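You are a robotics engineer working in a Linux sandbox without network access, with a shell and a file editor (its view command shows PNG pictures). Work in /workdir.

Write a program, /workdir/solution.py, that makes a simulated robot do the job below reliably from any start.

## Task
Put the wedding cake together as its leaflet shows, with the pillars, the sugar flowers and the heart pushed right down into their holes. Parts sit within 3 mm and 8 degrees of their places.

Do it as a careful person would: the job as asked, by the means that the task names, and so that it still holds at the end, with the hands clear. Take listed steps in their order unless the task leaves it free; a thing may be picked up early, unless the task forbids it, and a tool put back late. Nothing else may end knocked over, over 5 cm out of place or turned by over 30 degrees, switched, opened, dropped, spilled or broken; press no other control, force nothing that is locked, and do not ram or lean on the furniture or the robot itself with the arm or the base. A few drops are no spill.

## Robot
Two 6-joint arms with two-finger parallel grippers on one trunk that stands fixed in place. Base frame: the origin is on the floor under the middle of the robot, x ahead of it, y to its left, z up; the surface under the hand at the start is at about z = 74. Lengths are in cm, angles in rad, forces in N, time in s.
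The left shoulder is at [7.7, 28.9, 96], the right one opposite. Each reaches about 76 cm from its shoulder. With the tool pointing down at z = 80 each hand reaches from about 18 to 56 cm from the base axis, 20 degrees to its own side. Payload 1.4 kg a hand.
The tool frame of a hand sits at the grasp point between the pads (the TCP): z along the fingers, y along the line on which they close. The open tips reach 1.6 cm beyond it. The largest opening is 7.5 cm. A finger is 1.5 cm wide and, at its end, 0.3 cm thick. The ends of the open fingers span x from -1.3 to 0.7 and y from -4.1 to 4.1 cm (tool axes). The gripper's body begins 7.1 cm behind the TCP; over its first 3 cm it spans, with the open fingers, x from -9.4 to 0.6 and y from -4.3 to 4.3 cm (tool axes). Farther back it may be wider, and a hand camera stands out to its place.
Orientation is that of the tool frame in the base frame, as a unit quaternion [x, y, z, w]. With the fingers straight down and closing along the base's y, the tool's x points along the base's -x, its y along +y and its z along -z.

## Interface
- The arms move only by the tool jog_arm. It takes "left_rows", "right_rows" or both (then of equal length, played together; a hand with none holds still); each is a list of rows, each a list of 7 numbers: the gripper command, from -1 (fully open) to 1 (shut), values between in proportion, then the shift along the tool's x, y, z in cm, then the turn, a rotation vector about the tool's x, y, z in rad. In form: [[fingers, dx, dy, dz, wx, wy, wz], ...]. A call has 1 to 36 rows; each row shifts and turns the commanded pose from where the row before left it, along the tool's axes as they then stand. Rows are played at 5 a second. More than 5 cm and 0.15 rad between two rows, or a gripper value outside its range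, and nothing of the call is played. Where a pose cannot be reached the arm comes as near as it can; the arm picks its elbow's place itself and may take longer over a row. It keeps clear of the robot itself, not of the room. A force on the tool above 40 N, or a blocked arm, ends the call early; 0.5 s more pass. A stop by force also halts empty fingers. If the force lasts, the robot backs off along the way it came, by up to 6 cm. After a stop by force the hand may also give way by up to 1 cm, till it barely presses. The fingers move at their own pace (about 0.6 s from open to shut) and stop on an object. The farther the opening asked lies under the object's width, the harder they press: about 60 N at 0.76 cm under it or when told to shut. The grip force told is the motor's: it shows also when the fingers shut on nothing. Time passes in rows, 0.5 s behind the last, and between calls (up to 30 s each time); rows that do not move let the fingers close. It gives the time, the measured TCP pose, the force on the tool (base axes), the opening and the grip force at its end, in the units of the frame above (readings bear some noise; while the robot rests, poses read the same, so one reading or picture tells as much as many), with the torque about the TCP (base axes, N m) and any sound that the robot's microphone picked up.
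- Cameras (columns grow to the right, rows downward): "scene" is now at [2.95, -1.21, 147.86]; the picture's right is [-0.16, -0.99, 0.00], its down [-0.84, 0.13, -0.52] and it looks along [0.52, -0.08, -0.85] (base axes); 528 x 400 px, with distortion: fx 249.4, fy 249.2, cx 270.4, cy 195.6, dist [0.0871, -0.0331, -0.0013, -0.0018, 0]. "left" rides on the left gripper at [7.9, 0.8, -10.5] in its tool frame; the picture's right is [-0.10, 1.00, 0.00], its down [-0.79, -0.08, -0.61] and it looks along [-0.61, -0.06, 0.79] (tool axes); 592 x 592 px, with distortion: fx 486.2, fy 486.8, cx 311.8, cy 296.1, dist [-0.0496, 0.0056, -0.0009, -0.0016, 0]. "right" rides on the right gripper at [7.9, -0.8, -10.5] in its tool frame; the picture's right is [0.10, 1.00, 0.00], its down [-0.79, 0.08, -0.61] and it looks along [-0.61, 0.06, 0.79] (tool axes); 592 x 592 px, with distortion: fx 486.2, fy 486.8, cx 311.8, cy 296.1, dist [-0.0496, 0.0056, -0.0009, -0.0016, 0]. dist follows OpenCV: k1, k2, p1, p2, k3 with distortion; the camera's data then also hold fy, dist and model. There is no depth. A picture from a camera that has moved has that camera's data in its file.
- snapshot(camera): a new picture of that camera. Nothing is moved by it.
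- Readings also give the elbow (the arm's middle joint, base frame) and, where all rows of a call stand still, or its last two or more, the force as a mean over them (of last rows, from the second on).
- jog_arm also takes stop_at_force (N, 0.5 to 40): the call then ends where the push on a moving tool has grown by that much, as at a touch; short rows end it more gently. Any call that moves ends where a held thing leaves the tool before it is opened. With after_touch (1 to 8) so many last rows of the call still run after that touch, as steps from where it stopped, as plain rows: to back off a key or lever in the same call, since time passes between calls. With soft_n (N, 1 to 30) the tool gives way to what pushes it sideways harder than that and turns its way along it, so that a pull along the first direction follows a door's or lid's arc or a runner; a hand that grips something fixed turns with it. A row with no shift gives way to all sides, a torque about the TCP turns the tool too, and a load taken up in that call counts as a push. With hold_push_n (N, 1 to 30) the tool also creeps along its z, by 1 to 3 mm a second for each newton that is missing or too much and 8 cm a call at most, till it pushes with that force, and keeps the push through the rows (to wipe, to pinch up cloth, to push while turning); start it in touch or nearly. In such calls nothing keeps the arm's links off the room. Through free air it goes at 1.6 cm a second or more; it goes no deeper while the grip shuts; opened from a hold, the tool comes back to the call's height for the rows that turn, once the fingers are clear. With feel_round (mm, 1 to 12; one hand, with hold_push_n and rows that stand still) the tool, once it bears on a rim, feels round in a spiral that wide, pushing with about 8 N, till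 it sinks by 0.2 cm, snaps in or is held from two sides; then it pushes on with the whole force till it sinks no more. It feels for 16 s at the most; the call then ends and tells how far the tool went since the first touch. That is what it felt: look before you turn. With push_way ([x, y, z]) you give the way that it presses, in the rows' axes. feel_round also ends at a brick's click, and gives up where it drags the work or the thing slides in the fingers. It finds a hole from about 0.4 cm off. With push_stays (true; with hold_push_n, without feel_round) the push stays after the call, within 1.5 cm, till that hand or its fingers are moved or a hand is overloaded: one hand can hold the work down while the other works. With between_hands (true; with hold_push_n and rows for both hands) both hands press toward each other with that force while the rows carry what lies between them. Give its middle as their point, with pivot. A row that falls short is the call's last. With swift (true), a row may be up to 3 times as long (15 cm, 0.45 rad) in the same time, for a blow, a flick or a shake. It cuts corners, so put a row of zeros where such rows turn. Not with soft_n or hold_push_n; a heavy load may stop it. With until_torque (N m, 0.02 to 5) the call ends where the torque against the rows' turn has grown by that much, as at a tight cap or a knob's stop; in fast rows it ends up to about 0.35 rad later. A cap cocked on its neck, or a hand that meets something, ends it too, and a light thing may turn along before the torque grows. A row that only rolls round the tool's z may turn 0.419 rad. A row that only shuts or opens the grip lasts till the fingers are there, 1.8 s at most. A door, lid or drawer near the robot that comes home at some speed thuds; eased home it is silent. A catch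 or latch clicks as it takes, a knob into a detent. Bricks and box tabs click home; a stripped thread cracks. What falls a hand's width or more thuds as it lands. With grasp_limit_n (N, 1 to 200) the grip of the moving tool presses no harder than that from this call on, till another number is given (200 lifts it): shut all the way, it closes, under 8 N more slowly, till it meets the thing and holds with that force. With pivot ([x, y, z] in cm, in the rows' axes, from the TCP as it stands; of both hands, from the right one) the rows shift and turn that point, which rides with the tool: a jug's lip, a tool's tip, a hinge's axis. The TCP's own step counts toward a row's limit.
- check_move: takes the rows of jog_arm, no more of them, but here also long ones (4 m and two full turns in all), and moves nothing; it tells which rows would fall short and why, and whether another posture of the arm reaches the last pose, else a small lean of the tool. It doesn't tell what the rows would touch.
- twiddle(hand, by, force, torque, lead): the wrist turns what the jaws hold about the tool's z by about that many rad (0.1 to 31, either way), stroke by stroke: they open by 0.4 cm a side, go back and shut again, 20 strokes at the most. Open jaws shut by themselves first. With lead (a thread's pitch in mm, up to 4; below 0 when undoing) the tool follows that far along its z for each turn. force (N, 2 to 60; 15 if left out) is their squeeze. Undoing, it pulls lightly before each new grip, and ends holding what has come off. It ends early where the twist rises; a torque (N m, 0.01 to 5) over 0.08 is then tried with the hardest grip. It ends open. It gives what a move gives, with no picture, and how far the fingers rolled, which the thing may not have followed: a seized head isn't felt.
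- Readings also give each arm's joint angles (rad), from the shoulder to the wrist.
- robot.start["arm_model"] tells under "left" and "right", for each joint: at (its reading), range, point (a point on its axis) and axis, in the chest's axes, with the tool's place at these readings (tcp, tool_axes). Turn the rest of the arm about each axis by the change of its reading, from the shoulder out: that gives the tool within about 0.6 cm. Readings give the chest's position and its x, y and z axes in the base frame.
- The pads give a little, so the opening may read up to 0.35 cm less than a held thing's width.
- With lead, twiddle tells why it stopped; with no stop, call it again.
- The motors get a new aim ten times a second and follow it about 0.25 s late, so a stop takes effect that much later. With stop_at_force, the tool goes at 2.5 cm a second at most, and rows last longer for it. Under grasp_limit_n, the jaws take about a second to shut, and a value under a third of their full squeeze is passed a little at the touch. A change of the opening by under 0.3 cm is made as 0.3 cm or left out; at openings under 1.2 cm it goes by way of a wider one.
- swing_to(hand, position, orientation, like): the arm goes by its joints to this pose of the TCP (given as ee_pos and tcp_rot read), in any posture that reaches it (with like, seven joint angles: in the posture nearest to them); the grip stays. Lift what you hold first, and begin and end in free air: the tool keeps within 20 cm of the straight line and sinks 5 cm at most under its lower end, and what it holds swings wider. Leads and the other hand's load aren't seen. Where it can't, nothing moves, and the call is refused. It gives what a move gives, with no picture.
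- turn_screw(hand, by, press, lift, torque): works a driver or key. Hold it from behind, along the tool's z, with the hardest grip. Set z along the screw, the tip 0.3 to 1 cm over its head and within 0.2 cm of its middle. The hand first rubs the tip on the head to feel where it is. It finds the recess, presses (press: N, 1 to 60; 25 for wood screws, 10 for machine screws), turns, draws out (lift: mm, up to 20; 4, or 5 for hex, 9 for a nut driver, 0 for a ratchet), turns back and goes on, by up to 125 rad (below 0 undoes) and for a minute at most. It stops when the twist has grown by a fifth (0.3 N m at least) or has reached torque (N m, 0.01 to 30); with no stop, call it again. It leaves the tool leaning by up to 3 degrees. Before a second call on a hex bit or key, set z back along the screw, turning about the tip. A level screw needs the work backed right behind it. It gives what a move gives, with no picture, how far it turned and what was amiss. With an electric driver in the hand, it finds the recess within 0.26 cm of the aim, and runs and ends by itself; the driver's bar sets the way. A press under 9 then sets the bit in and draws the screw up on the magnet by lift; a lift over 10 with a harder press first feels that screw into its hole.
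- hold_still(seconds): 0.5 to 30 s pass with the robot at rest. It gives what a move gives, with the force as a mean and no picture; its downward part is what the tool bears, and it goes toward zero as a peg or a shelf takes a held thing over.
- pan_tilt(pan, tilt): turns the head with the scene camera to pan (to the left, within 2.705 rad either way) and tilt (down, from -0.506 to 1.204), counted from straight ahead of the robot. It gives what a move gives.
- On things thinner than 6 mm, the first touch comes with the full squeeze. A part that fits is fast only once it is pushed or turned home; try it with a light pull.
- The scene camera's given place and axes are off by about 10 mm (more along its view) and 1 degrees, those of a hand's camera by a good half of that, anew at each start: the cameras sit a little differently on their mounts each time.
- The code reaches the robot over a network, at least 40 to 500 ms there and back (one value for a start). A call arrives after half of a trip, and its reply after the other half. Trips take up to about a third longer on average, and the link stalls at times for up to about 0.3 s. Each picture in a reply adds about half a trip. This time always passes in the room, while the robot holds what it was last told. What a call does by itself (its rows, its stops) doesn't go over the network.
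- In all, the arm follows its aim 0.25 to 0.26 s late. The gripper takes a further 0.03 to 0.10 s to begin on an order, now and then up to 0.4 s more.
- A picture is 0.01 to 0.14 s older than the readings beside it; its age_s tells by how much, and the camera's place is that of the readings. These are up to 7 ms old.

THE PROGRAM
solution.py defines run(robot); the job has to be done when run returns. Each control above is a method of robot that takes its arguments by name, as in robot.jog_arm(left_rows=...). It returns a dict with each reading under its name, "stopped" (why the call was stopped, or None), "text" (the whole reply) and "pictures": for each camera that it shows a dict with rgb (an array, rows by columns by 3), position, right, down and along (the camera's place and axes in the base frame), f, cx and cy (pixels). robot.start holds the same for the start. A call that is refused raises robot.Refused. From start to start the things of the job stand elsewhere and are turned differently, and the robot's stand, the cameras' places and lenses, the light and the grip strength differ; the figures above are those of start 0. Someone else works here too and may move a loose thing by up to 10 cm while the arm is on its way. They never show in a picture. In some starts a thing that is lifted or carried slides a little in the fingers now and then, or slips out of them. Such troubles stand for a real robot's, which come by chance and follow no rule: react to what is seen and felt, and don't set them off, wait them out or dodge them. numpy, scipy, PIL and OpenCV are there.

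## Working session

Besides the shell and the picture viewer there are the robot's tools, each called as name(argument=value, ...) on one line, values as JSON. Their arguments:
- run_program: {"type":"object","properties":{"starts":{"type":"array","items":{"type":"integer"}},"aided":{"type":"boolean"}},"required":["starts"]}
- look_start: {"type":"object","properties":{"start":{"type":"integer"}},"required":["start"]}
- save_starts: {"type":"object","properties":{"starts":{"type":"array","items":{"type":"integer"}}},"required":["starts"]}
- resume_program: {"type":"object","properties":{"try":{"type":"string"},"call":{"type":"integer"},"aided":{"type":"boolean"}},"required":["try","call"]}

Start 0 reads:
time_s: 0.0
left_ee_pos: [31.24, 11.51, 98.78]
left_tcp_rot: [0.006, 1.0, -0.003, 0.001]
left_force: [-0.3, 0.7, -0.3]
left_torque: [-0.07, -0.04, -0.03]
left_finger_gap: 7.5
left_grip_force: 0.0
left_joint angles: [0.557, 0.297, 0.0, 1.452, 1.389, 1.566, 0.545]
left_elbow: [14.19, 24.9, 121.3]
right_ee_pos: [33.08, -21.4, 98.7]
right_tcp_rot: [-0.004, 1.0, 0.005, -0.001]
right_force: [0.0, 0.2, -0.3]
right_torque: [-0.02, 0.0, 0.02]
right_finger_gap: 7.5
right_grip_force: 0.0
right_joint angles: [0.262, 0.208, 0.0, 1.569, 1.365, 1.56, 0.255]
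right_elbow: [13.21, -28.09, 121.82]
chest position: [-0.01, -0.0, 95.99]
chest axes: [[1.0, -0.0004, 0.0], [0.0004, 1.0, 0.0], [0.0, 0.0, 1.0]]
head pan, tilt: [-0.159, 1.018]
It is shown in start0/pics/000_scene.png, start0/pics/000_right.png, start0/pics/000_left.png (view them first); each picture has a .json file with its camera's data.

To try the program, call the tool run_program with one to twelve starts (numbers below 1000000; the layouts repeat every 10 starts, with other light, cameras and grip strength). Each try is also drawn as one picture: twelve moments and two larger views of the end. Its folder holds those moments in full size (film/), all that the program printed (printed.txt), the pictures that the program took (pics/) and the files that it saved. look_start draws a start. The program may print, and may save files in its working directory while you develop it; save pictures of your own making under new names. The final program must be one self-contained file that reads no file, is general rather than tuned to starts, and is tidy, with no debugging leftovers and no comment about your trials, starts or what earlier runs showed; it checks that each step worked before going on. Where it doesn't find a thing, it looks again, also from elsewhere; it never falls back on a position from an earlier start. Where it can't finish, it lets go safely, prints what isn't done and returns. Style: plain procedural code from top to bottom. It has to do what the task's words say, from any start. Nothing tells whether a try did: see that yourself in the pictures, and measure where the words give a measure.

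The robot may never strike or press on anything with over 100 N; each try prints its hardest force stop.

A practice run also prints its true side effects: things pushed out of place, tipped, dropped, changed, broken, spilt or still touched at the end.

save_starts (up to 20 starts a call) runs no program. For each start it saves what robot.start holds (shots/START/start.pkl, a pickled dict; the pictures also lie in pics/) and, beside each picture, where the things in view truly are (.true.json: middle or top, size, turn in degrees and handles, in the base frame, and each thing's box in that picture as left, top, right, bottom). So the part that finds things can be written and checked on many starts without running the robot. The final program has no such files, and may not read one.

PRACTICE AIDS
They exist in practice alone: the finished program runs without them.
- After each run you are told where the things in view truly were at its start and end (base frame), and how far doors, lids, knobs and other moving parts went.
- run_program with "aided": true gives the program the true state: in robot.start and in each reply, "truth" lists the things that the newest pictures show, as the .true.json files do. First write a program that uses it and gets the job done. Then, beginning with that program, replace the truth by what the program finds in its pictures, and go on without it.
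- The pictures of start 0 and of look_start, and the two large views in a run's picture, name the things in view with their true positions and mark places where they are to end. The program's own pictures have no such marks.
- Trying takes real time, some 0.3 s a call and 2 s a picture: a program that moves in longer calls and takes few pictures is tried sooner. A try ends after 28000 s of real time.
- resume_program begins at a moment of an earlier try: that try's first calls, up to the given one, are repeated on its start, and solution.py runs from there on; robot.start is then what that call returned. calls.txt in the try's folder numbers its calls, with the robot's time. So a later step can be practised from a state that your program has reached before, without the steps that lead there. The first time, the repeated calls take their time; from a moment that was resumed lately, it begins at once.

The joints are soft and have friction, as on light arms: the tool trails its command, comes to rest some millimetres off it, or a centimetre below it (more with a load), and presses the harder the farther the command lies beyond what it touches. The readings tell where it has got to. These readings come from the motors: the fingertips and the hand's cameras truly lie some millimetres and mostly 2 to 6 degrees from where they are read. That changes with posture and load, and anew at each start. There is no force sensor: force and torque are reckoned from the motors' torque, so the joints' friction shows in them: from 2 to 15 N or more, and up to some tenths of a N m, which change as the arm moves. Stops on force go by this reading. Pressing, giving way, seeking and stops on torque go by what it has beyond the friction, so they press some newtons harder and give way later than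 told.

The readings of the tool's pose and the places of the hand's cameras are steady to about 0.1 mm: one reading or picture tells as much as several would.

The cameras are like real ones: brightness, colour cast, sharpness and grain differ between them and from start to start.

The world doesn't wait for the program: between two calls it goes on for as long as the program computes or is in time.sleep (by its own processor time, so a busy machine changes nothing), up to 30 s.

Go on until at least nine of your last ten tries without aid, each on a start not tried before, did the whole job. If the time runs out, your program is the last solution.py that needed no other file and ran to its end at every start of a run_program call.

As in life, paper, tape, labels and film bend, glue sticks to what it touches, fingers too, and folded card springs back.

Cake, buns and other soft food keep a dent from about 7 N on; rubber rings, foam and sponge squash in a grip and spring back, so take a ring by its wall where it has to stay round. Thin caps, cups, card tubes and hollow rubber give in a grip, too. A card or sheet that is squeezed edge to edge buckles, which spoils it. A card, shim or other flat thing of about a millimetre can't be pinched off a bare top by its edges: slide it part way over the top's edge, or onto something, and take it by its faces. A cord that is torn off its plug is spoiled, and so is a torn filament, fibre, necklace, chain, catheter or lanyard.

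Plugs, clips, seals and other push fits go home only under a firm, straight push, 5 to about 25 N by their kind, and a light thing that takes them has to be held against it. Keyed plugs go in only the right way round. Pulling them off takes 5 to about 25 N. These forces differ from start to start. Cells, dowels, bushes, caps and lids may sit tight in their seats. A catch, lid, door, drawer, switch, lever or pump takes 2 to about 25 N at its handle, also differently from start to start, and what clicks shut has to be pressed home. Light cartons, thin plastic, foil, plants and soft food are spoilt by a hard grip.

```bash
cd /workdir; ls -laR . | head -50; cat start0/pics/*.json; nproc; free -g; python3 -c "import numpy, scipy, cv2, PIL; print(numpy.__version__, scipy.__version__, cv2.__version__, PIL.__version__)"; python3 --version
```

```text
.:
total 16
drwxr-xr-x  4 agent agent 4096 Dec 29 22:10 .
drwxr-xr-x 22 root  root  4096 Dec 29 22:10 ..
drwxr-xr-x  2 agent agent 4096 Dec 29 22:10 pics
drwxr-xr-x  3 agent agent 4096 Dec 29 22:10 start0

./pics:
total 8
drwxr-xr-x 2 agent agent 4096 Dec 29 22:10 .
drwxr-xr-x 4 agent agent 4096 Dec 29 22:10 ..

./start0:
total 12
drwxr-xr-x 3 agent agent 4096 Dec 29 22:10 .
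drwxr-xr-x 4 agent agent 4096 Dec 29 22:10 ..
drwxr-xr-x 2 agent agent 4096 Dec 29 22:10 pics

./start0/pics:
total 1152
drwxr-xr-x 2 agent agent   4096 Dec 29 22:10 .
drwxr-xr-x 3 agent agent   4096 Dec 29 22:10 ..
-rw-r--r-- 1 agent agent    278 Jan  1  1970 000_left.json
-rw-r--r-- 1 agent agent 397748 Jan  1  1970 000_left.png
-rw-r--r-- 1 agent agent    275 Jan  1  1970 000_right.json
-rw-r--r-- 1 agent agent 438058 Jan  1  1970 000_right.png
-rw-r--r-- 1 agent agent    275 Jan  1  1970 000_scene.json
-rw-r--r-- 1 agent agent 317083 Jan  1  1970 000_scene.png
{"position": [23.33, 12.47, 109.28], "right": [0.1111, 0.9938, -0.0058], "down": [0.7847, -0.0841, 0.6142], "along": [0.6098, -0.0727, -0.7892], "f": 486.2, "cx": 311.8, "cy": 296.1, "fy": 486.8, "dist": [-0.0496, 0.0056, -0.0009, -0.0016, 0], "model": "radial", "age_s": 0.044}{"position": [25.14, -22.34, 109.15], "right": [-0.1032, 0.9946, 0.0101], "down": [0.787, 0.0755, 0.6123], "along": [0.6083, 0.0712, -0.7906], "f": 486.2, "cx": 311.8, "cy": 296.1, "fy": 486.8, "dist": [-0.0496, 0.0056, -0.0009, -0.0016, 0], "model": "radial", "age_s": 0.03}{"position": [2.95, -1.21, 147.86], "right": [-0.1581, -0.9874, 0.0], "down": [-0.8405, 0.1346, -0.5248], "along": [0.5182, -0.083, -0.8512], "f": 249.4, "cx": 270.4, "cy": 195.6, "fy": 249.2, "dist": [0.0871, -0.0331, -0.0013, -0.0018, 0], "model": "radial", "age_s": 0.048}2
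               total        used        free      shared  buff/cache   available
Mem:               3           0           3           0           0           3
Swap:              0           0           0
2.3.5 1.16.1 4.12.0 12.3.0
Python 3.13.15
```

View /workdir/start0/pics/000_scene.png

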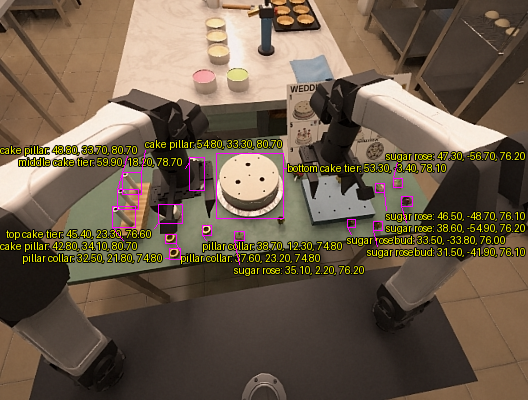

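View /workdir/start0/pics/000_right.png

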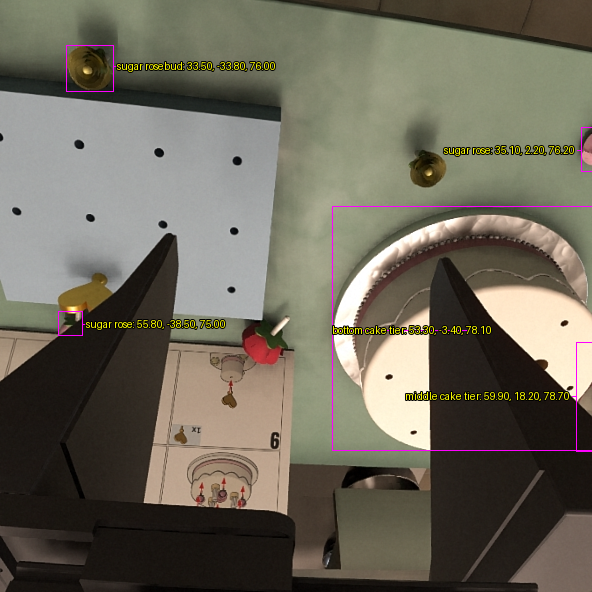

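View /workdir/start0/pics/000_left.png

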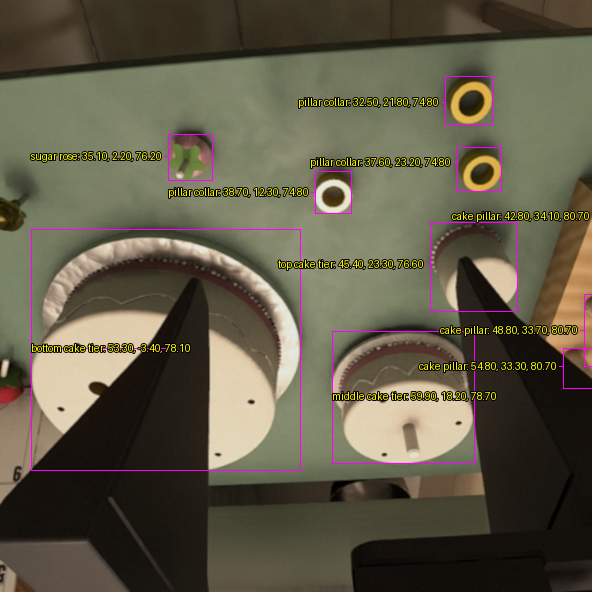

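save_starts(starts=[0,1,2,3,4,5,6,7,8,9,10,11,12,13,14,15,16,17,18,19])

```text
shots/0: start.pkl, pics/000_scene.true.json, pics/000_right.true.json, pics/000_left.true.json
shots/1: start.pkl, pics/000_scene.true.json, pics/000_right.true.json, pics/000_left.true.json
shots/2: start.pkl, pics/000_scene.true.json, pics/000_right.true.json, pics/000_left.true.json
shots/3: start.pkl, pics/000_scene.true.json, pics/000_right.true.json, pics/000_left.true.json
shots/4: start.pkl, pics/000_scene.true.json, pics/000_right.true.json, pics/000_left.true.json
shots/5: start.pkl, pics/000_scene.true.json, pics/000_right.true.json, pics/000_left.true.json
shots/6: start.pkl, pics/000_scene.true.json, pics/000_right.true.json, pics/000_left.true.json
shots/7: start.pkl, pics/000_scene.true.json, pics/000_right.true.json, pics/000_left.true.json
shots/8: start.pkl, pics/000_scene.true.json, pics/000_right.true.json, pics/000_left.true.json
shots/9: start.pkl, pics/000_scene.true.json, pics/000_right.true.json, pics/000_left.true.json
shots/10: start.pkl, pics/000_scene.true.json, pics/000_right.true.json, pics/000_left.true.json
shots/11: start.pkl, pics/000_scene.true.json, pics/000_right.true.json, pics/000_left.true.json
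shots/12: start.pkl, pics/000_scene.true.json, pics/000_right.true.json, pics/000_left.true.json
shots/13: start.pkl, pics/000_scene.true.json, pics/000_right.true.json, pics/000_left.true.json
shots/14: start.pkl, pics/000_scene.true.json, pics/000_right.true.json, pics/000_left.true.json
shots/15: start.pkl, pics/000_scene.true.json, pics/000_right.true.json, pics/000_left.true.json
shots/16: start.pkl, pics/000_scene.true.json, pics/000_right.true.json, pics/000_left.true.json
shots/17: start.pkl, pics/000_scene.true.json, pics/000_right.true.json, pics/000_left.true.json
shots/18: start.pkl, pics/000_scene.true.json, pics/000_right.true.json, pics/000_left.true.json
shots/19: start.pkl, pics/000_scene.true.json, pics/000_right.true.json, pics/000_left.true.json
```

look_start(start=1)

```text
time_s: 0.0
left_ee_pos: [31.36, 24.02, 98.63]
left_tcp_rot: [0.004, 1.0, 0.003, -0.001]
left_force: [0.0, -0.5, -0.2]
left_torque: [-0.04, -0.01, 0.02]
left_finger_gap: 7.49
left_grip_force: 0.1
left_joint angles: [0.202, 0.122, 0.0, 1.67, 1.353, 1.576, 0.194]
left_elbow: [11.1, 28.9, 122.22]
right_ee_pos: [26.79, -6.66, 99.17]
right_tcp_rot: [-0.003, 1.0, 0.003, 0.011]
right_force: [0.4, 0.0, -0.6]
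right_torque: [0.01, 0.02, -0.01]
right_finger_gap: 7.49
right_grip_force: 0.0
right_joint angles: [0.752, 0.258, 0.0, 1.484, 1.381, 1.58, 0.745]
right_elbow: [12.42, -23.98, 121.49]
chest position: [-0.01, 0.01, 95.98]
chest axes: [[1.0, -0.0004, 0.0], [0.0004, 1.0, 0.0], [0.0, 0.0, 1.0]]
head pan, tilt: [0.105, 1.082]
pictures: runs/002_start1/pics/000_scene.png, runs/002_start1/pics/000_right.png, runs/002_start1/pics/000_left.png
```

```bash
cd /workdir; ls -R shots/0 runs; cat shots/0/pics/000_scene.true.json; echo; python3 -c "
import pickle
s=pickle.load(open('shots/0/start.pkl','rb'))
for k,v in s.items():
    if k!='pictures': print(k, repr(v))
for k,v in s['pictures'].items(): print(k,{a:(b if a!='rgb' else b.shape) for a,b in v.items()})
"
```

```text
runs:
002_start1

runs/002_start1:
pics

runs/002_start1/pics:
000_left.json
000_left.png
000_right.json
000_right.png
000_scene.json
000_scene.png

shots/0:
pics
start.pkl

shots/0/pics:
000_left.json
000_left.png
000_left.true.json
000_right.json
000_right.png
000_right.true.json
000_scene.json
000_scene.png
000_scene.true.json
{"time_s": 0.0, "things": [{"name": "bottom cake tier", "centre": [53.3, -3.4, 78.1], "size": [24.0, 24.0, 8.2], "yaw": -90.0, "tilt": 0, "foot_top_z": [74.0, 82.2], "box": [216, 153, 283, 218]}, {"name": "middle cake tier", "centre": [59.9, 18.2, 78.7], "size": [13.8, 13.8, 9.5], "yaw": -178.0, "tilt": 0, "foot_top_z": [74.0, 83.5], "box": [189, 157, 204, 190]}, {"name": "top cake tier", "centre": [45.4, 23.3, 76.6], "size": [5.5, 5.5, 5.2], "yaw": -170.0, "tilt": 0, "foot_top_z": [74.0, 79.2], "box": [158, 204, 182, 223]}, {"name": "cake pillar", "centre": [42.8, 34.1, 80.7], "size": [1.6, 1.6, 12.5], "yaw": -94.0, "tilt": 0, "foot_top_z": [74.5, 87.0], "box": [112, 206, 135, 227]},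 {"name": "pillar collar", "centre": [38.7, 12.3, 74.8], "size": [2.7, 2.7, 1.6], "yaw": 71.0, "tilt": 0, "foot_top_z": [74.0, 75.6], "box": [202, 225, 211, 235]}, {"name": "cake pillar", "centre": [48.8, 33.7, 80.7], "size": [1.6, 1.6, 12.5], "yaw": -94.0, "tilt": 0, "foot_top_z": [74.5, 87.0], "box": [117, 189, 138, 209]}, {"name": "pillar collar", "centre": [37.6, 23.2, 74.8], "size": [2.7, 2.7, 1.6], "yaw": 8.0, "tilt": 0, "foot_top_z": [74.0, 75.6], "box": [165, 234, 176, 243]}, {"name": "cake pillar", "centre": [54.8, 33.3, 80.7], "size": [1.6, 1.6, 12.5], "yaw": -94.0, "tilt": 0, "foot_top_z": [74.5, 87.0], "box": [122, 172, 141, 194]}, {"name": "pillar collar", "centre": [32.5, 21.8, 74.8], "size": [2.7, 2.7, 1.6], "yaw": -141.0, "tilt": 0, "foot_top_z": [74.0, 75.6], "box": [169, 248, 180, 259]}, {"name": "sugar rose", "centre": [46.5, -48.7, 76.1], "size": [2.8, 2.7, 4.4], "yaw": 143.0, "tilt": 139, "foot_top_z": [73.2, 79.0], "box": [375, 183, 384, 192]}, {"name": "sugar rose", "centre": [38.6, -54.9, 76.2], "size": [2.8, 2.7, 4.4], "yaw": -23.0, "tilt": 0, "foot_top_z": [74.0, 78.4], "box": [401, 196, 412, 206]}, {"name": "sugar rose", "centre": [35.1, 2.2, 76.2], "size": [2.8, 2.7, 4.4], "yaw": -28.0, "tilt": 180, "foot_top_z": [74.0, 78.4], "box": [234, 231, 244, 240]}, {"name": "sugar rose", "centre": [55.8, -38.5, 75.0], "size": [2.8, 2.7, 4.4], "yaw": -112.0, "tilt": 69, "foot_top_z": [72.4, 77.6]}, {"name": "sugar rose", "centre": [47.3, -56.7, 76.2], "size": [2.8, 2.7, 4.4], "yaw": -161.0, "tilt": 180, "foot_top_z": [74.0, 78.4], "box": [393, 178, 402, 187]}, {"name": "sugar rosebud", "centre": [33.5, -33.8, 76.0], "size": [2.4, 2.3, 4.1], "yaw": 93.0, "tilt": 0, "foot_top_z": [74.0, 78.1], "box": [347, 219, 355, 227]}, {"name": "sugar rosebud", "centre":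 [31.5, -41.9, 76.1], "size": [2.4, 2.3, 4.1], "yaw": -101.0, "tilt": 1, "foot_top_z": [74.0, 78.1], "box": [373, 221, 382, 230]}]}
stopped None
text 'time_s: 0.0\nleft_ee_pos: [31.24, 11.51, 98.78]\nleft_tcp_rot: [0.006, 1.0, -0.003, 0.001]\nleft_force: [-0.3, 0.7, -0.3]\nleft_torque: [-0.07, -0.04, -0.03]\nleft_finger_gap: 7.5\nleft_grip_force: 0.0\nleft_joint angles: [0.557, 0.297, 0.0, 1.452, 1.389, 1.566, 0.545]\nleft_elbow: [14.19, 24.9, 121.3]\nright_ee_pos: [33.08, -21.4, 98.7]\nright_tcp_rot: [-0.004, 1.0, 0.005, -0.001]\nright_force: [0.0, 0.2, -0.3]\nright_torque: [-0.02, 0.0, 0.02]\nright_finger_gap: 7.5\nright_grip_force: 0.0\nright_joint angles: [0.262, 0.208, 0.0, 1.569, 1.365, 1.56, 0.255]\nright_elbow: [13.21, -28.09, 121.82]\nchest position: [-0.01, -0.0, 95.99]\nchest axes: [[1.0, -0.0004, 0.0], [0.0004, 1.0, 0.0], [0.0, 0.0, 1.0]]\nhead pan, tilt: [-0.159, 1.018]'
time_s 0.0
left_ee_pos [31.24, 11.51, 98.78]
left_tcp_rot [0.006, 1.0, -0.003, 0.001]
left_force [-0.3, 0.7, -0.3]
left_torque [-0.07, -0.04, -0.03]
left_finger_gap 7.5
left_grip_force 0.0
left_joint angles [0.557, 0.297, 0.0, 1.452, 1.389, 1.566, 0.545]
left_elbow [14.19, 24.9, 121.3]
right_ee_pos [33.08, -21.4, 98.7]
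right_tcp_rot [-0.004, 1.0, 0.005, -0.001]
right_force [0.0, 0.2, -0.3]
right_torque [-0.02, 0.0, 0.02]
right_finger_gap 7.5
right_grip_force 0.0
right_joint angles [0.262, 0.208, 0.0, 1.569, 1.365, 1.56, 0.255]
right_elbow [13.21, -28.09, 121.82]
chest position [-0.01, -0.0, 95.99]
chest axes [[1.0, -0.0004, 0.0], [0.0004, 1.0, 0.0], [0.0, 0.0, 1.0]]
head pan, tilt [-0.159, 1.018]
arm_model {'left': {'at': [0.55659, 0.29601, 0.0, 1.45264, 1.38928, 1.56643, 0.54419], 'range': [[-2.58309, 3.01942], [-1.53589, 2.05949], [0.0, 0.0], [0.03491, 3.05433], [-1.53589, 1.53589], [0.03491, 3.10669], [-2.05949, 2.05949]], 'point': [[6.0, 30.0, -4.09], [7.7, 28.94, 0.0], [7.7, 28.94, 0.0], [14.23, 24.87, 25.25], [35.61, 11.57, 26.83], [38.99, 9.47, 19.44], [35.64, 11.54, 15.9]], 'axis': [[0.0, 0.0, -1.0], [0.5284, 0.849, 0.0], [0.0, 0.0, 0.0], [0.5284, 0.849, 0.0], [0.5284, 0.849, 0.0], [0.849, -0.5284, 0.0038], [-0.0008, 0.0058, 1.0]], 'slides': [False, False, False, False, False, False, False], 'tcp': [31.25, 11.52, 2.79], 'tool_axes': [[-0.9999, 0.0124, -0.0009], [0.0124, 0.9999, -0.0057], [0.0008, -0.0058, -1.0]]}, 'right': {'at': [0.26215, 0.207, 0.0, 1.56835, 1.3652, 1.5605, 0.25569], 'range': [[-2.58309, 3.01942], [-1.53589, 2.05949], [0.0, 0.0], [0.03491, 3.05433], [-1.53589, 1.53589], [0.03491, 3.10669], [-2.05949, 2.05949]], 'point': [[6.0, -30.0, -4.09], [7.93, -29.48, 0.0], [7.93, -29.48, 0.0], [13.17, -28.07, 25.84], [37.52, -21.54, 26.73], [41.34, -20.52, 19.34], [37.52, -21.5, 15.8]], 'axis': [[0.0, 0.0, 1.0], [-0.2592, 0.9658, 0.0], [0.0, 0.0, 0.0], [-0.2592, 0.9658, 0.0], [-0.2592, 0.9658, 0.0], [-0.9658, -0.2592, -0.0009], [-0.0018, 0.0102, -0.9999]], 'slides': [False, False, False, False, False, False, False], 'tcp': [33.1, -21.4, 2.71], 'tool_axes': [[-1.0, -0.0066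, 0.0017], [-0.0065, 0.9999, 0.0102], [-0.0018, 0.0102, -0.9999]]}}
scene {'position': array([  2.95,  -1.21, 147.86]), 'right': array([-0.1581, -0.9874,  0.    ]), 'down': array([-0.8405,  0.1346, -0.5248]), 'along': array([ 0.5182, -0.083 , -0.8512]), 'f': 249.4, 'cx': 270.4, 'cy': 195.6, 'fy': 249.2, 'dist': array([ 0.0871, -0.0331, -0.0013, -0.0018,  0.    ]), 'model': 'radial', 'age_s': 0.048, 'rgb': (400, 528, 3)}
right {'position': array([ 25.14, -22.34, 109.15]), 'right': array([-0.1032,  0.9946,  0.0101]), 'down': array([0.787 , 0.0755, 0.6123]), 'along': array([ 0.6083,  0.0712, -0.7906]), 'f': 486.2, 'cx': 311.8, 'cy': 296.1, 'fy': 486.8, 'dist': array([-0.0496,  0.0056, -0.0009, -0.0016,  0.    ]), 'model': 'radial', 'age_s': 0.03, 'rgb': (592, 592, 3)}
left {'position': array([ 23.33,  12.47, 109.28]), 'right': array([ 0.1111,  0.9938, -0.0058]), 'down': array([ 0.7847, -0.0841,  0.6142]), 'along': array([ 0.6098, -0.0727, -0.7892]), 'f': 486.2, 'cx': 311.8, 'cy': 296.1, 'fy': 486.8, 'dist': array([-0.0496,  0.0056, -0.0009, -0.0016,  0.    ]), 'model': 'radial', 'age_s': 0.044, 'rgb': (592, 592, 3)}
```

View /workdir/runs/002_start1/pics/000_scene.png

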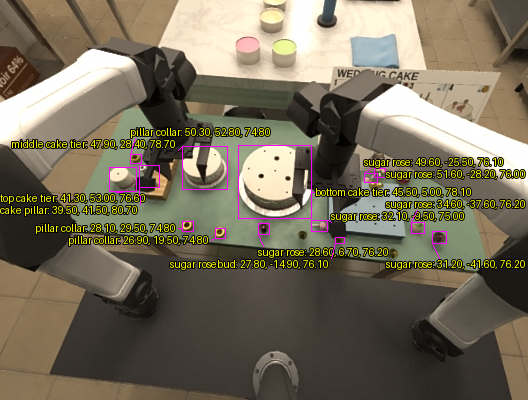

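```bash
cd /workdir; mkdir -p v; cat > mont.py <<'E'
import pickle,cv2,numpy as np,sys
ims=[]
for s in range(10):
    st=pickle.load(open(f'shots/{s}/start.pkl','rb'))
    im=st['pictures']['scene']['rgb'][40:300]
    im=cv2.resize(im,None,fx=1.8,fy=1.8,interpolation=cv2.INTER_CUBIC)
    cv2.putText(im,str(s),(10,30),0,1,(255,255,0),2)
    ims.append(im)
for k,sl in enumerate([ims[:6],ims[6:]]):
    m=np.vstack([np.hstack(sl[i:i+2]) for i in range(0,len(sl),2)])
    cv2.imwrite(f'v/m{k}.png',m[:,:,::-1])
E
python3 mont.py; python3 -c "
import json
for s in range(10):
    d={}
    for c in ['scene','left','right']:
        for t in json.load(open(f'shots/{s}/pics/000_{c}.true.json'))['things']:
            d[(t['name'],tuple(t['centre']))]=t
    print('---',s)
    for k in sorted(d):
        t=d[k]; print(t['name'],t['centre'],t['size'],t['yaw'],t['tilt'], {a:b for a,b in t.items() if a not in ('name','centre','size','yaw','tilt','box','foot_top_z')} or '')
" | head -120
```

```text
--- 0
bottom cake tier [53.3, -3.4, 78.1] [24.0, 24.0, 8.2] -90.0 0 
cake pillar [42.8, 34.1, 80.7] [1.6, 1.6, 12.5] -94.0 0 
cake pillar [48.8, 33.7, 80.7] [1.6, 1.6, 12.5] -94.0 0 
cake pillar [54.8, 33.3, 80.7] [1.6, 1.6, 12.5] -94.0 0 
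middle cake tier [59.9, 18.2, 78.7] [13.8, 13.8, 9.5] -178.0 0 
pillar collar [32.5, 21.8, 74.8] [2.7, 2.7, 1.6] -141.0 0 
pillar collar [37.6, 23.2, 74.8] [2.7, 2.7, 1.6] 8.0 0 
pillar collar [38.7, 12.3, 74.8] [2.7, 2.7, 1.6] 71.0 0 
sugar rose [35.1, 2.2, 76.2] [2.8, 2.7, 4.4] -28.0 180 
sugar rose [38.6, -54.9, 76.2] [2.8, 2.7, 4.4] -23.0 0 
sugar rose [46.5, -48.7, 76.1] [2.8, 2.7, 4.4] 143.0 139 
sugar rose [47.3, -56.7, 76.2] [2.8, 2.7, 4.4] -161.0 180 
sugar rose [55.8, -38.5, 75.0] [2.8, 2.7, 4.4] -112.0 69 
sugar rosebud [31.5, -41.9, 76.1] [2.4, 2.3, 4.1] -101.0 1 
sugar rosebud [33.5, -33.8, 76.0] [2.4, 2.3, 4.1] 93.0 0 
top cake tier [45.4, 23.3, 76.6] [5.5, 5.5, 5.2] -170.0 0 
--- 1
bottom cake tier [45.5, 5.0, 78.1] [24.0, 24.0, 8.2] -90.0 0 
cake pillar [39.5, 41.5, 80.7] [1.6, 1.6, 12.5] -90.0 0 
cake pillar [45.5, 41.5, 80.7] [1.6, 1.6, 12.5] -90.0 0 
cake pillar [51.5, 41.5, 80.7] [1.6, 1.6, 12.5] -90.0 0 
middle cake tier [47.9, 28.4, 78.7] [13.8, 13.8, 9.5] -82.0 0 
pillar collar [26.9, 19.5, 74.8] [2.7, 2.7, 1.6] -71.0 0 
pillar collar [28.1, 29.5, 74.8] [2.7, 2.7, 1.6] -43.0 0 
pillar collar [50.3, 52.8, 74.8] [2.7, 2.7, 1.6] 134.0 0 
sugar rose [28.6, 6.7, 76.2] [2.8, 2.7, 4.4] -82.0 1 
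sugar rose [31.2, -41.6, 76.2] [2.8, 2.7, 4.4] 49.0 1 
sugar rose [32.1, -9.5, 75.0] [2.8, 2.7, 4.4] 161.0 69 
sugar rose [34.6, -37.6, 76.2] [2.8, 2.7, 4.4] 50.0 180 
sugar rose [49.6, -25.5, 76.1] [2.8, 2.7, 4.4] 111.0 139 
sugar rose [51.6, -28.2, 76.0] [2.8, 2.7, 4.4] -44.0 125 
sugar rosebud [27.8, -14.9, 76.1] [2.4, 2.3, 4.1] 177.0 1 
top cake tier [41.3, 53.0, 76.6] [5.5, 5.5, 5.2] 126.0 0 
--- 2
bottom cake tier [45.5, -5.0, 78.1] [24.0, 24.0, 8.2] -90.0 0 
cake pillar [44.7, 33.6, 80.7] [1.6, 1.6, 12.5] -94.0 0 
cake pillar [50.7, 33.1, 80.7] [1.6, 1.6, 12.5] -94.0 0 
middle cake tier [54.3, 17.5, 78.7] [13.8, 13.8, 9.5] -75.0 0 
pillar collar [27.7, -13.3, 74.8] [2.7, 2.7, 1.6] -153.0 0 
pillar collar [28.5, 3.5, 74.8] [2.7, 2.7, 1.6] -63.0 0 
pillar collar [37.6, 23.7, 74.8] [2.7, 2.7, 1.6] -106.0 0 
sugar rose [26.7, -19.2, 76.2] [2.8, 2.7, 4.4] -113.0 1 
sugar rose [28.5, -42.4, 76.2] [2.8, 2.7, 4.4] -42.0 1 
sugar rose [29.4, -50.6, 76.1] [2.8, 2.7, 4.4] -25.0 139 
sugar rose [43.6, -55.1, 75.3] [2.8, 2.7, 4.4] -152.0 87 
sugar rose [43.8, -49.7, 76.2] [2.8, 2.7, 4.4] 21.0 0 
sugar rose [51.3, -49.3, 76.2] [2.8, 2.7, 4.4] 26.0 180 
sugar rosebud [27.0, -37.7, 76.0] [2.4, 2.3, 4.1] 91.0 0 
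sugar rosebud [27.1, -30.2, 76.0] [2.4, 2.3, 4.1] -90.0 0 
top cake tier [39.0, 44.4, 76.6] [5.5, 5.5, 5.2] -39.0 0 
--- 3
bottom cake tier [45.5, -5.0, 78.1] [24.0, 24.0, 8.2] -90.0 0 
cake pillar [37.3, 36.9, 80.7] [1.6, 1.6, 12.5] -97.0 0 
cake pillar [43.2, 36.2, 80.7] [1.6, 1.6, 12.5] -97.0 0 
cake pillar [49.2, 35.6, 80.7] [1.6, 1.6, 12.5] -97.0 0 
middle cake tier [50.0, 17.9, 78.7] [13.8, 13.8, 9.5] -71.0 0 
pillar collar [29.9, 35.9, 74.8] [2.7, 2.7, 1.6] 8.0 0 
pillar collar [32.2, 10.3, 74.8] [2.7, 2.7, 1.6] 9.0 0 
pillar collar [62.3, 21.3, 74.8] [2.7, 2.7, 1.6] -114.0 0 
sugar rose [27.5, 4.6, 76.2] [2.8, 2.7, 4.4] -7.0 0 
sugar rose [28.6, -50.0, 75.0] [2.8, 2.7, 4.4] -96.0 69 
sugar rose [32.9, -42.2, 76.1] [2.8, 2.7, 4.4] 58.0 140 
sugar rose [43.8, -28.0, 77.0] [2.8, 2.7, 4.4] -90.0 0 
sugar rose [49.6, -43.0, 76.2] [2.8, 2.7, 4.4] 149.0 1 
sugar rose [50.2, -24.1, 76.2] [2.8, 2.7, 4.4] -104.0 2 
sugar rosebud [28.7, -4.0, 76.1] [2.4, 2.3, 4.1] -23.0 2 
top cake tier [31.9, 24.1, 76.6] [5.5, 5.5, 5.2] -147.0 0 
--- 4
bottom cake tier [57.5, 0.8, 78.1] [24.0, 24.0, 8.2] -92.0 0 
large sugar rose [37.6, -41.2, 75.8] [4.0, 3.8, 5.3] 2.0 87 
middle cake tier [58.5, 23.3, 78.7] [13.8, 13.8, 9.5] 86.0 0 
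pillar collar [40.6, 46.2, 74.8] [2.7, 2.7, 1.6] -97.0 0 
pillar collar [43.4, 17.0, 74.8] [2.7, 2.7, 1.6] -31.0 0 
pillar collar [43.5, 27.7, 74.8] [2.7, 2.7, 1.6] 80.0 0 
sugar rose [36.4, -24.5, 75.3] [2.8, 2.7, 4.4] 99.0 87 
sugar rose [38.5, -9.4, 76.2] [2.8, 2.7, 4.4] -4.0 0 
sugar rose [41.3, -44.7, 76.1] [2.8, 2.7, 4.4] 131.0 139 
sugar rose [49.7, -47.4, 76.2] [2.8, 2.7, 4.4] 116.0 1 
sugar rose [59.5, -37.9, 76.2] [2.8, 2.7, 4.4] 172.0 0 
sugar rose [61.8, -32.2, 76.3] [2.8, 2.7, 4.4] 133.0 159 
sugar rosebud [37.0, -15.1, 76.0] [2.4, 2.3, 4.1] 82.0 0 
sugar rosebud [37.7, -30.8, 76.0] [2.4, 2.3, 4.1] 24.0 0 
sugar rosebud [37.8, -26.5, 75.1] [2.4, 2.3, 4.1] 94.0 87 
top cake tier [39.7, 8.3, 76.6] [5.5, 5.5, 5.2] 87.0 0 
--- 5
bottom cake tier [40.5, -5.0, 78.1] [24.0, 24.0, 8.2] -90.0 0 
cake pillar [27.2, 23.9, 80.7] [1.6, 1.6, 12.5] -90.0 0 
cake pillar [33.2, 23.9, 80.7] [1.6, 1.6, 12.5] -90.0 0 
cake pillar [39.2, 23.8, 80.7] [1.6, 1.6, 12.5] -90.0 0 
middle cake tier [58.8, 17.4, 78.7] [13.8, 13.8, 9.5] -6.0 0 
pillar collar [22.7, 8.2, 74.8] [2.7, 2.7, 1.6] -106.0 0 
pillar collar [30.2, 44.8, 74.8] [2.7, 2.7, 1.6] 12.0 0 
pillar collar [46.1, 39.4, 74.8] [2.7, 2.7, 1.6] -31.0 0 
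sugar rose [21.0, -45.2, 76.2] [2.8, 2.7, 4.4] 115.0 0 
sugar rose [23.5, -22.2, 76.2] [2.8, 2.7, 4.4] 71.0 0 
sugar rose [25.1, -36.7, 77.0] [2.8, 2.7, 4.4] 132.0 3 
sugar rose [34.0, -35.1, 77.0] [2.8, 2.7, 4.4] 150.0 0 
sugar rose [39.1, -57.3, 75.3] [2.8, 2.7, 4.4] 33.0 87 
sugar rose [44.7, -37.7, 76.2] [2.8, 2.7, 4.4] -124.0 1 
sugar rosebud [31.9, -13.7, 75.4] [2.4, 2.3, 4.1] 132.0 99 
top cake tier [30.5, 12.9, 76.6] [5.5, 5.5, 5.2] 71.0 0 
--- 6
bottom cake tier [49.3, 6.1, 78.1] [24.0, 24.0, 8.2] -90.0 0 
cake pillar [36.1, 37.5, 80.7] [1.6, 1.6, 12.5] -88.0 0 
cake pillar [42.1, 37.7, 80.7] [1.6, 1.6, 12.5] -88.0 0 
cake pillar [48.0, 37.9, 80.7] [1.6, 1.6, 12.5] -88.0 0 
middle cake tier [63.0, 28.4, 78.7] [13.8, 13.8, 9.5] -179.0 0 
pillar collar [30.2, 13.3, 74.8] [2.7, 2.7, 1.6] -157.0 0 
pillar collar [31.5, 29.7, 74.8] [2.7, 2.7, 1.6] -158.0 0 
pillar collar [37.5, 24.1, 74.8] [2.7, 2.7, 1.6] 128.0 0 
sugar rose [27.6, -26.1, 76.2] [2.8, 2.7, 4.4] 63.0 0 
sugar rose [28.0, -14.4, 76.2] [2.8, 2.7, 4.4] -105.0 0 
sugar rose [32.3, 6.9, 76.2] [2.8, 2.7, 4.4] 127.0 2 
sugar rose [45.5, -10.2, 76.2] [2.8, 2.7, 4.4] -50.0 0 
sugar rose [48.2, -35.9, 75.3] [2.8, 2.7, 4.4] -177.0 87 
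sugar rose [49.7, -29.3, 75.0] [2.8, 2.7, 4.4] -100.0 69 
sugar rosebud [31.4, -0.1, 76.1] [2.4, 2.3, 4.1] 132.0 2 
top cake tier [49.8, 24.4, 76.6] [5.5, 5.5, 5.2] 62.0 0 
--- 7
```

View /workdir/v/m0.png

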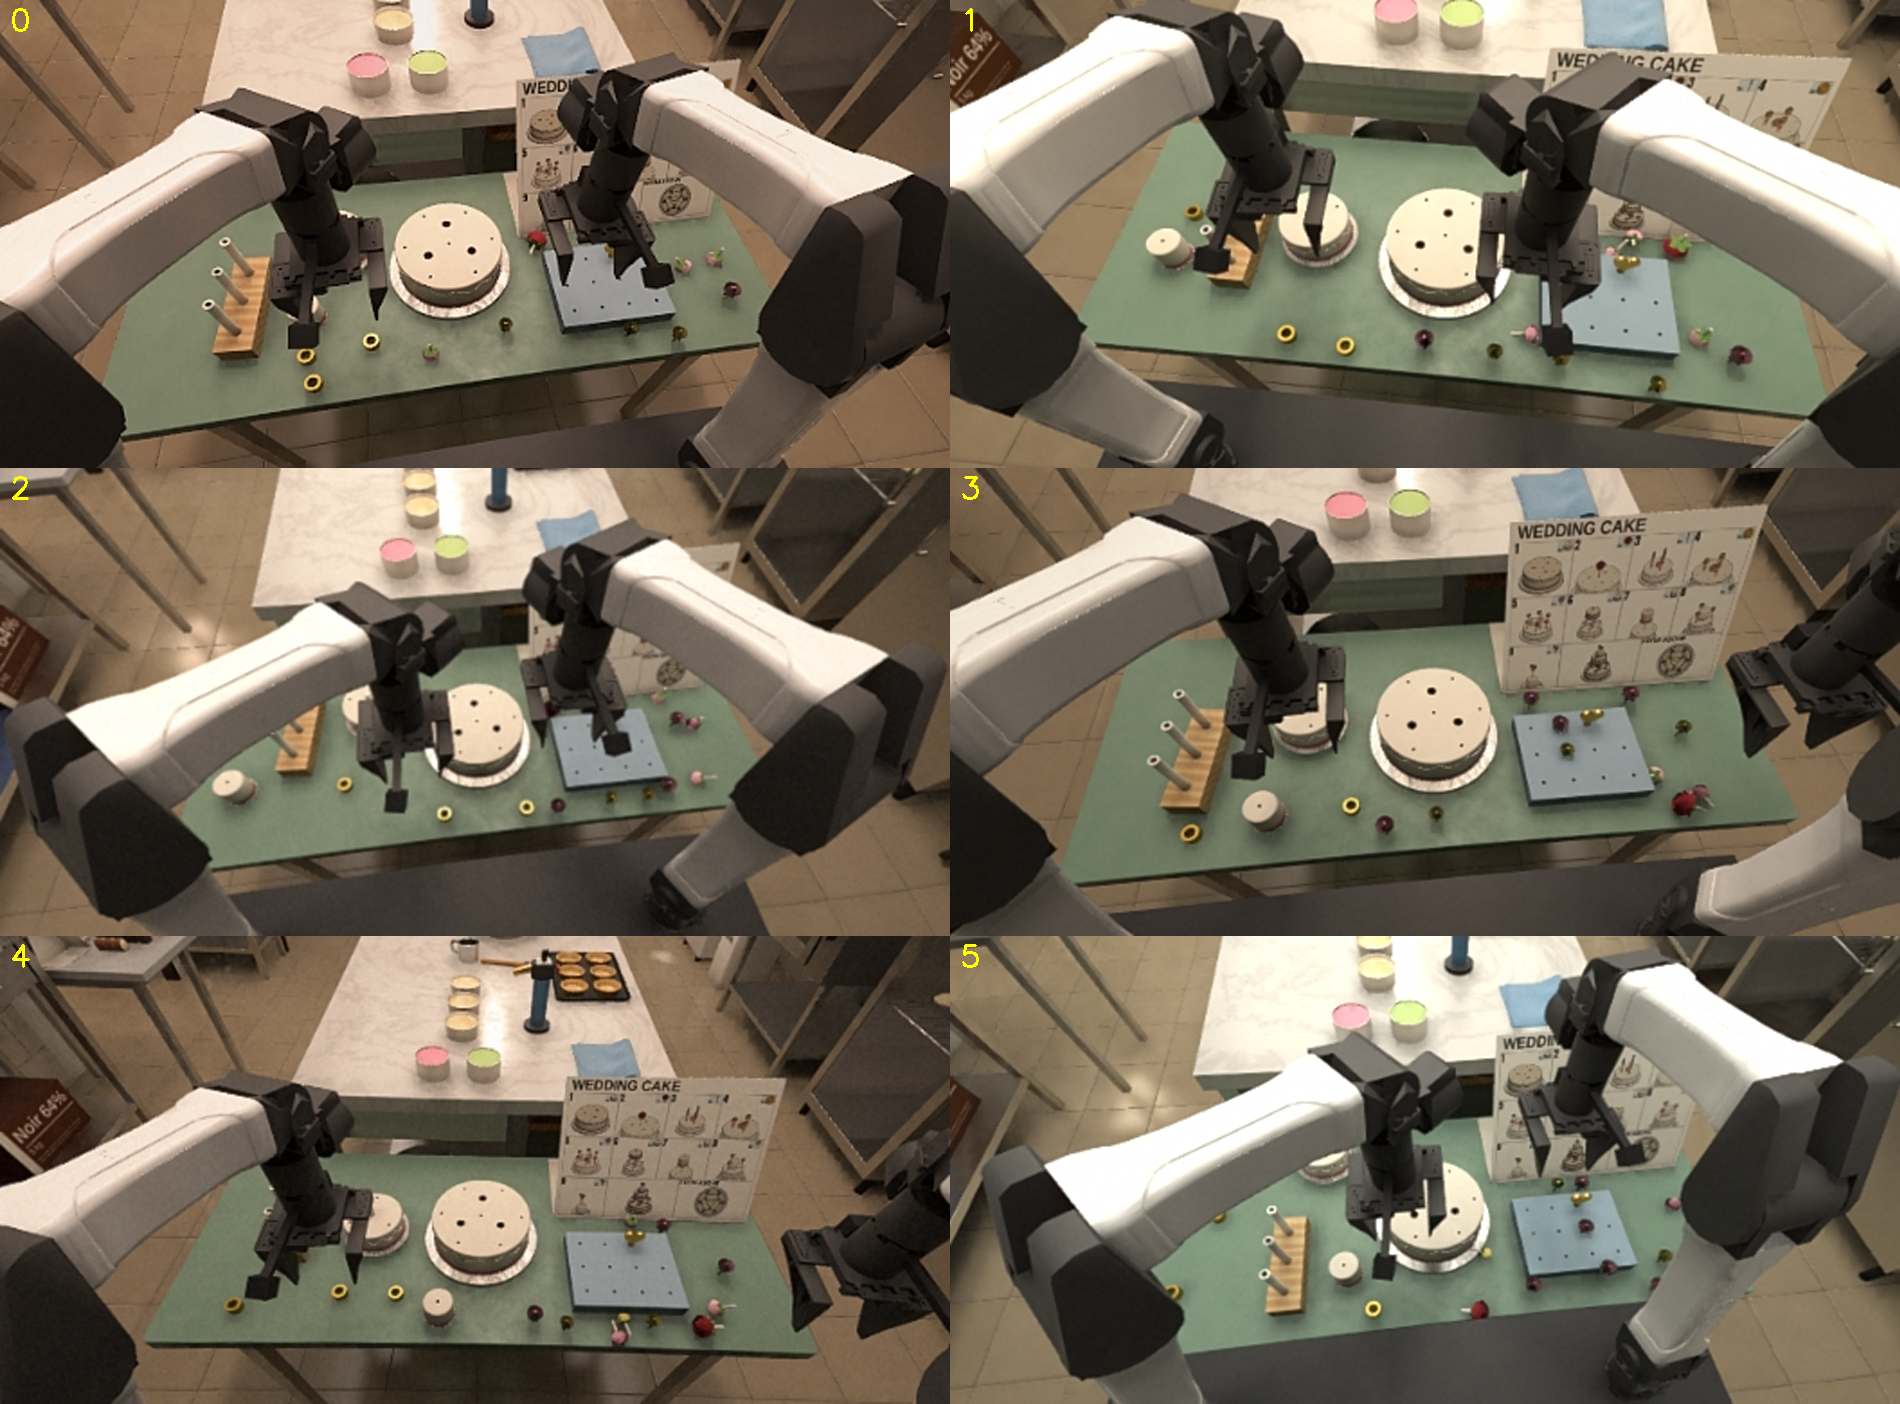

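View /workdir/v/m1.png

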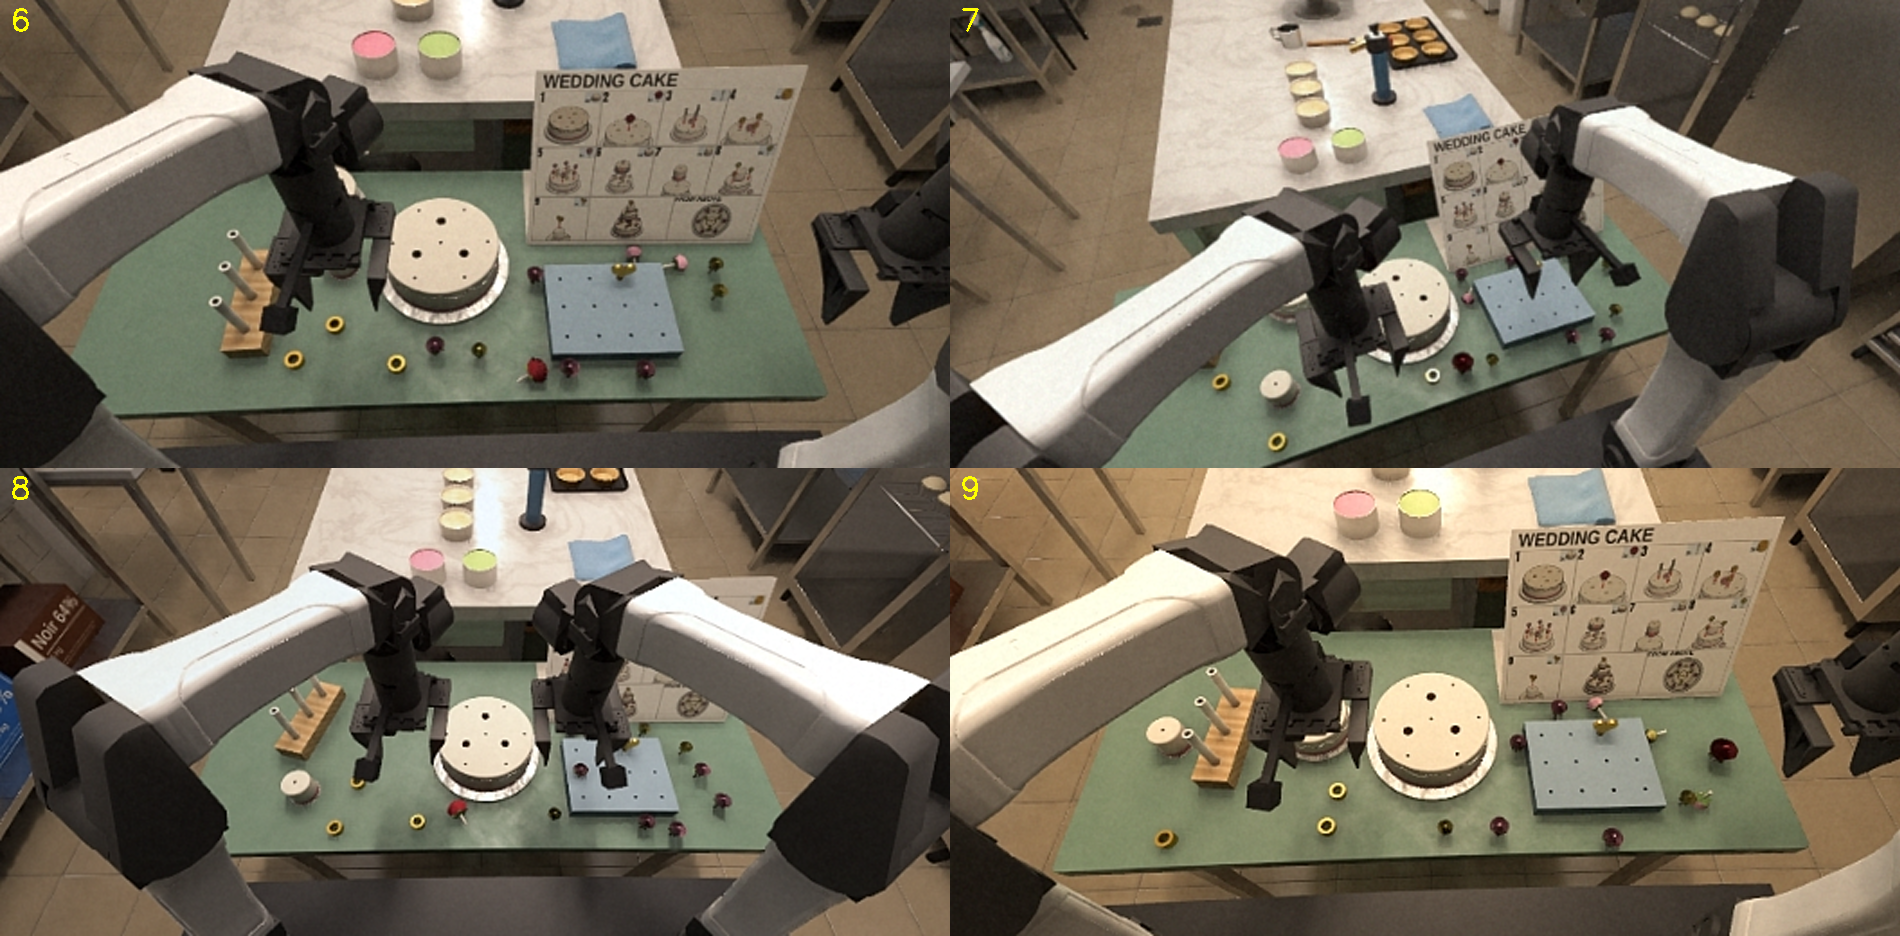

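```bash
cd /workdir; cat > solution.py <<'E'
import numpy as np, pickle
from scipy.spatial.transform import Rotation as Ro
def pose(r,h): return np.array(r[h+'_ee_pos']), Ro.from_quat(r[h+'_tcp_rot']).as_matrix()
def rows_to(p0,R0,p1,R1,g,step=3.0,rs=0.12):
    w=Ro.from_matrix(R0.T@R1).as_rotvec()
    n=int(max(1,np.ceil(np.linalg.norm(p1-p0)/step),np.ceil(np.linalg.norm(w)/rs)))
    out=[];R=R0
    for i in range(n):
        out.append([g,*(R.T@(p1-p0)/n),*(w/n)]); R=R@Ro.from_rotvec(w/n).as_matrix()
    return [[float(x) for x in r] for r in out]
def run(robot):
    r=robot.start
    print(dir(robot))
    for t in r['truth']: print(t)
    D=np.diag([-1.,1,-1])
    p,R=pose(r,'right')
    def go(p1,R1):
        nonlocal p,R
        rows=rows_to(p,R,np.array(p1,float),R1,-1)
        print(robot.check_move(right_rows=rows)['text'])
        r=robot.jog_arm(right_rows=rows); p,R=np.array(p1,float),R1
        print(p1, r['text'], list(r.keys()), list(r['pictures'].keys()))
        return r
    Rl=Ro.from_euler('y',-0.4).as_matrix()@D
    for y,z,x in [(-33,100,35),(-33,104,45),(-24,104,50),(-42,104,50),(-42,94,47),(-24,94,47),(-33,88,46)]:
        go([x,y,z],Rl)
        s=robot.snapshot(camera='right'); print(s['text'], list(s.keys()))
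    s=robot.snapshot(camera='scene')
E
```

```text
(no output)
```

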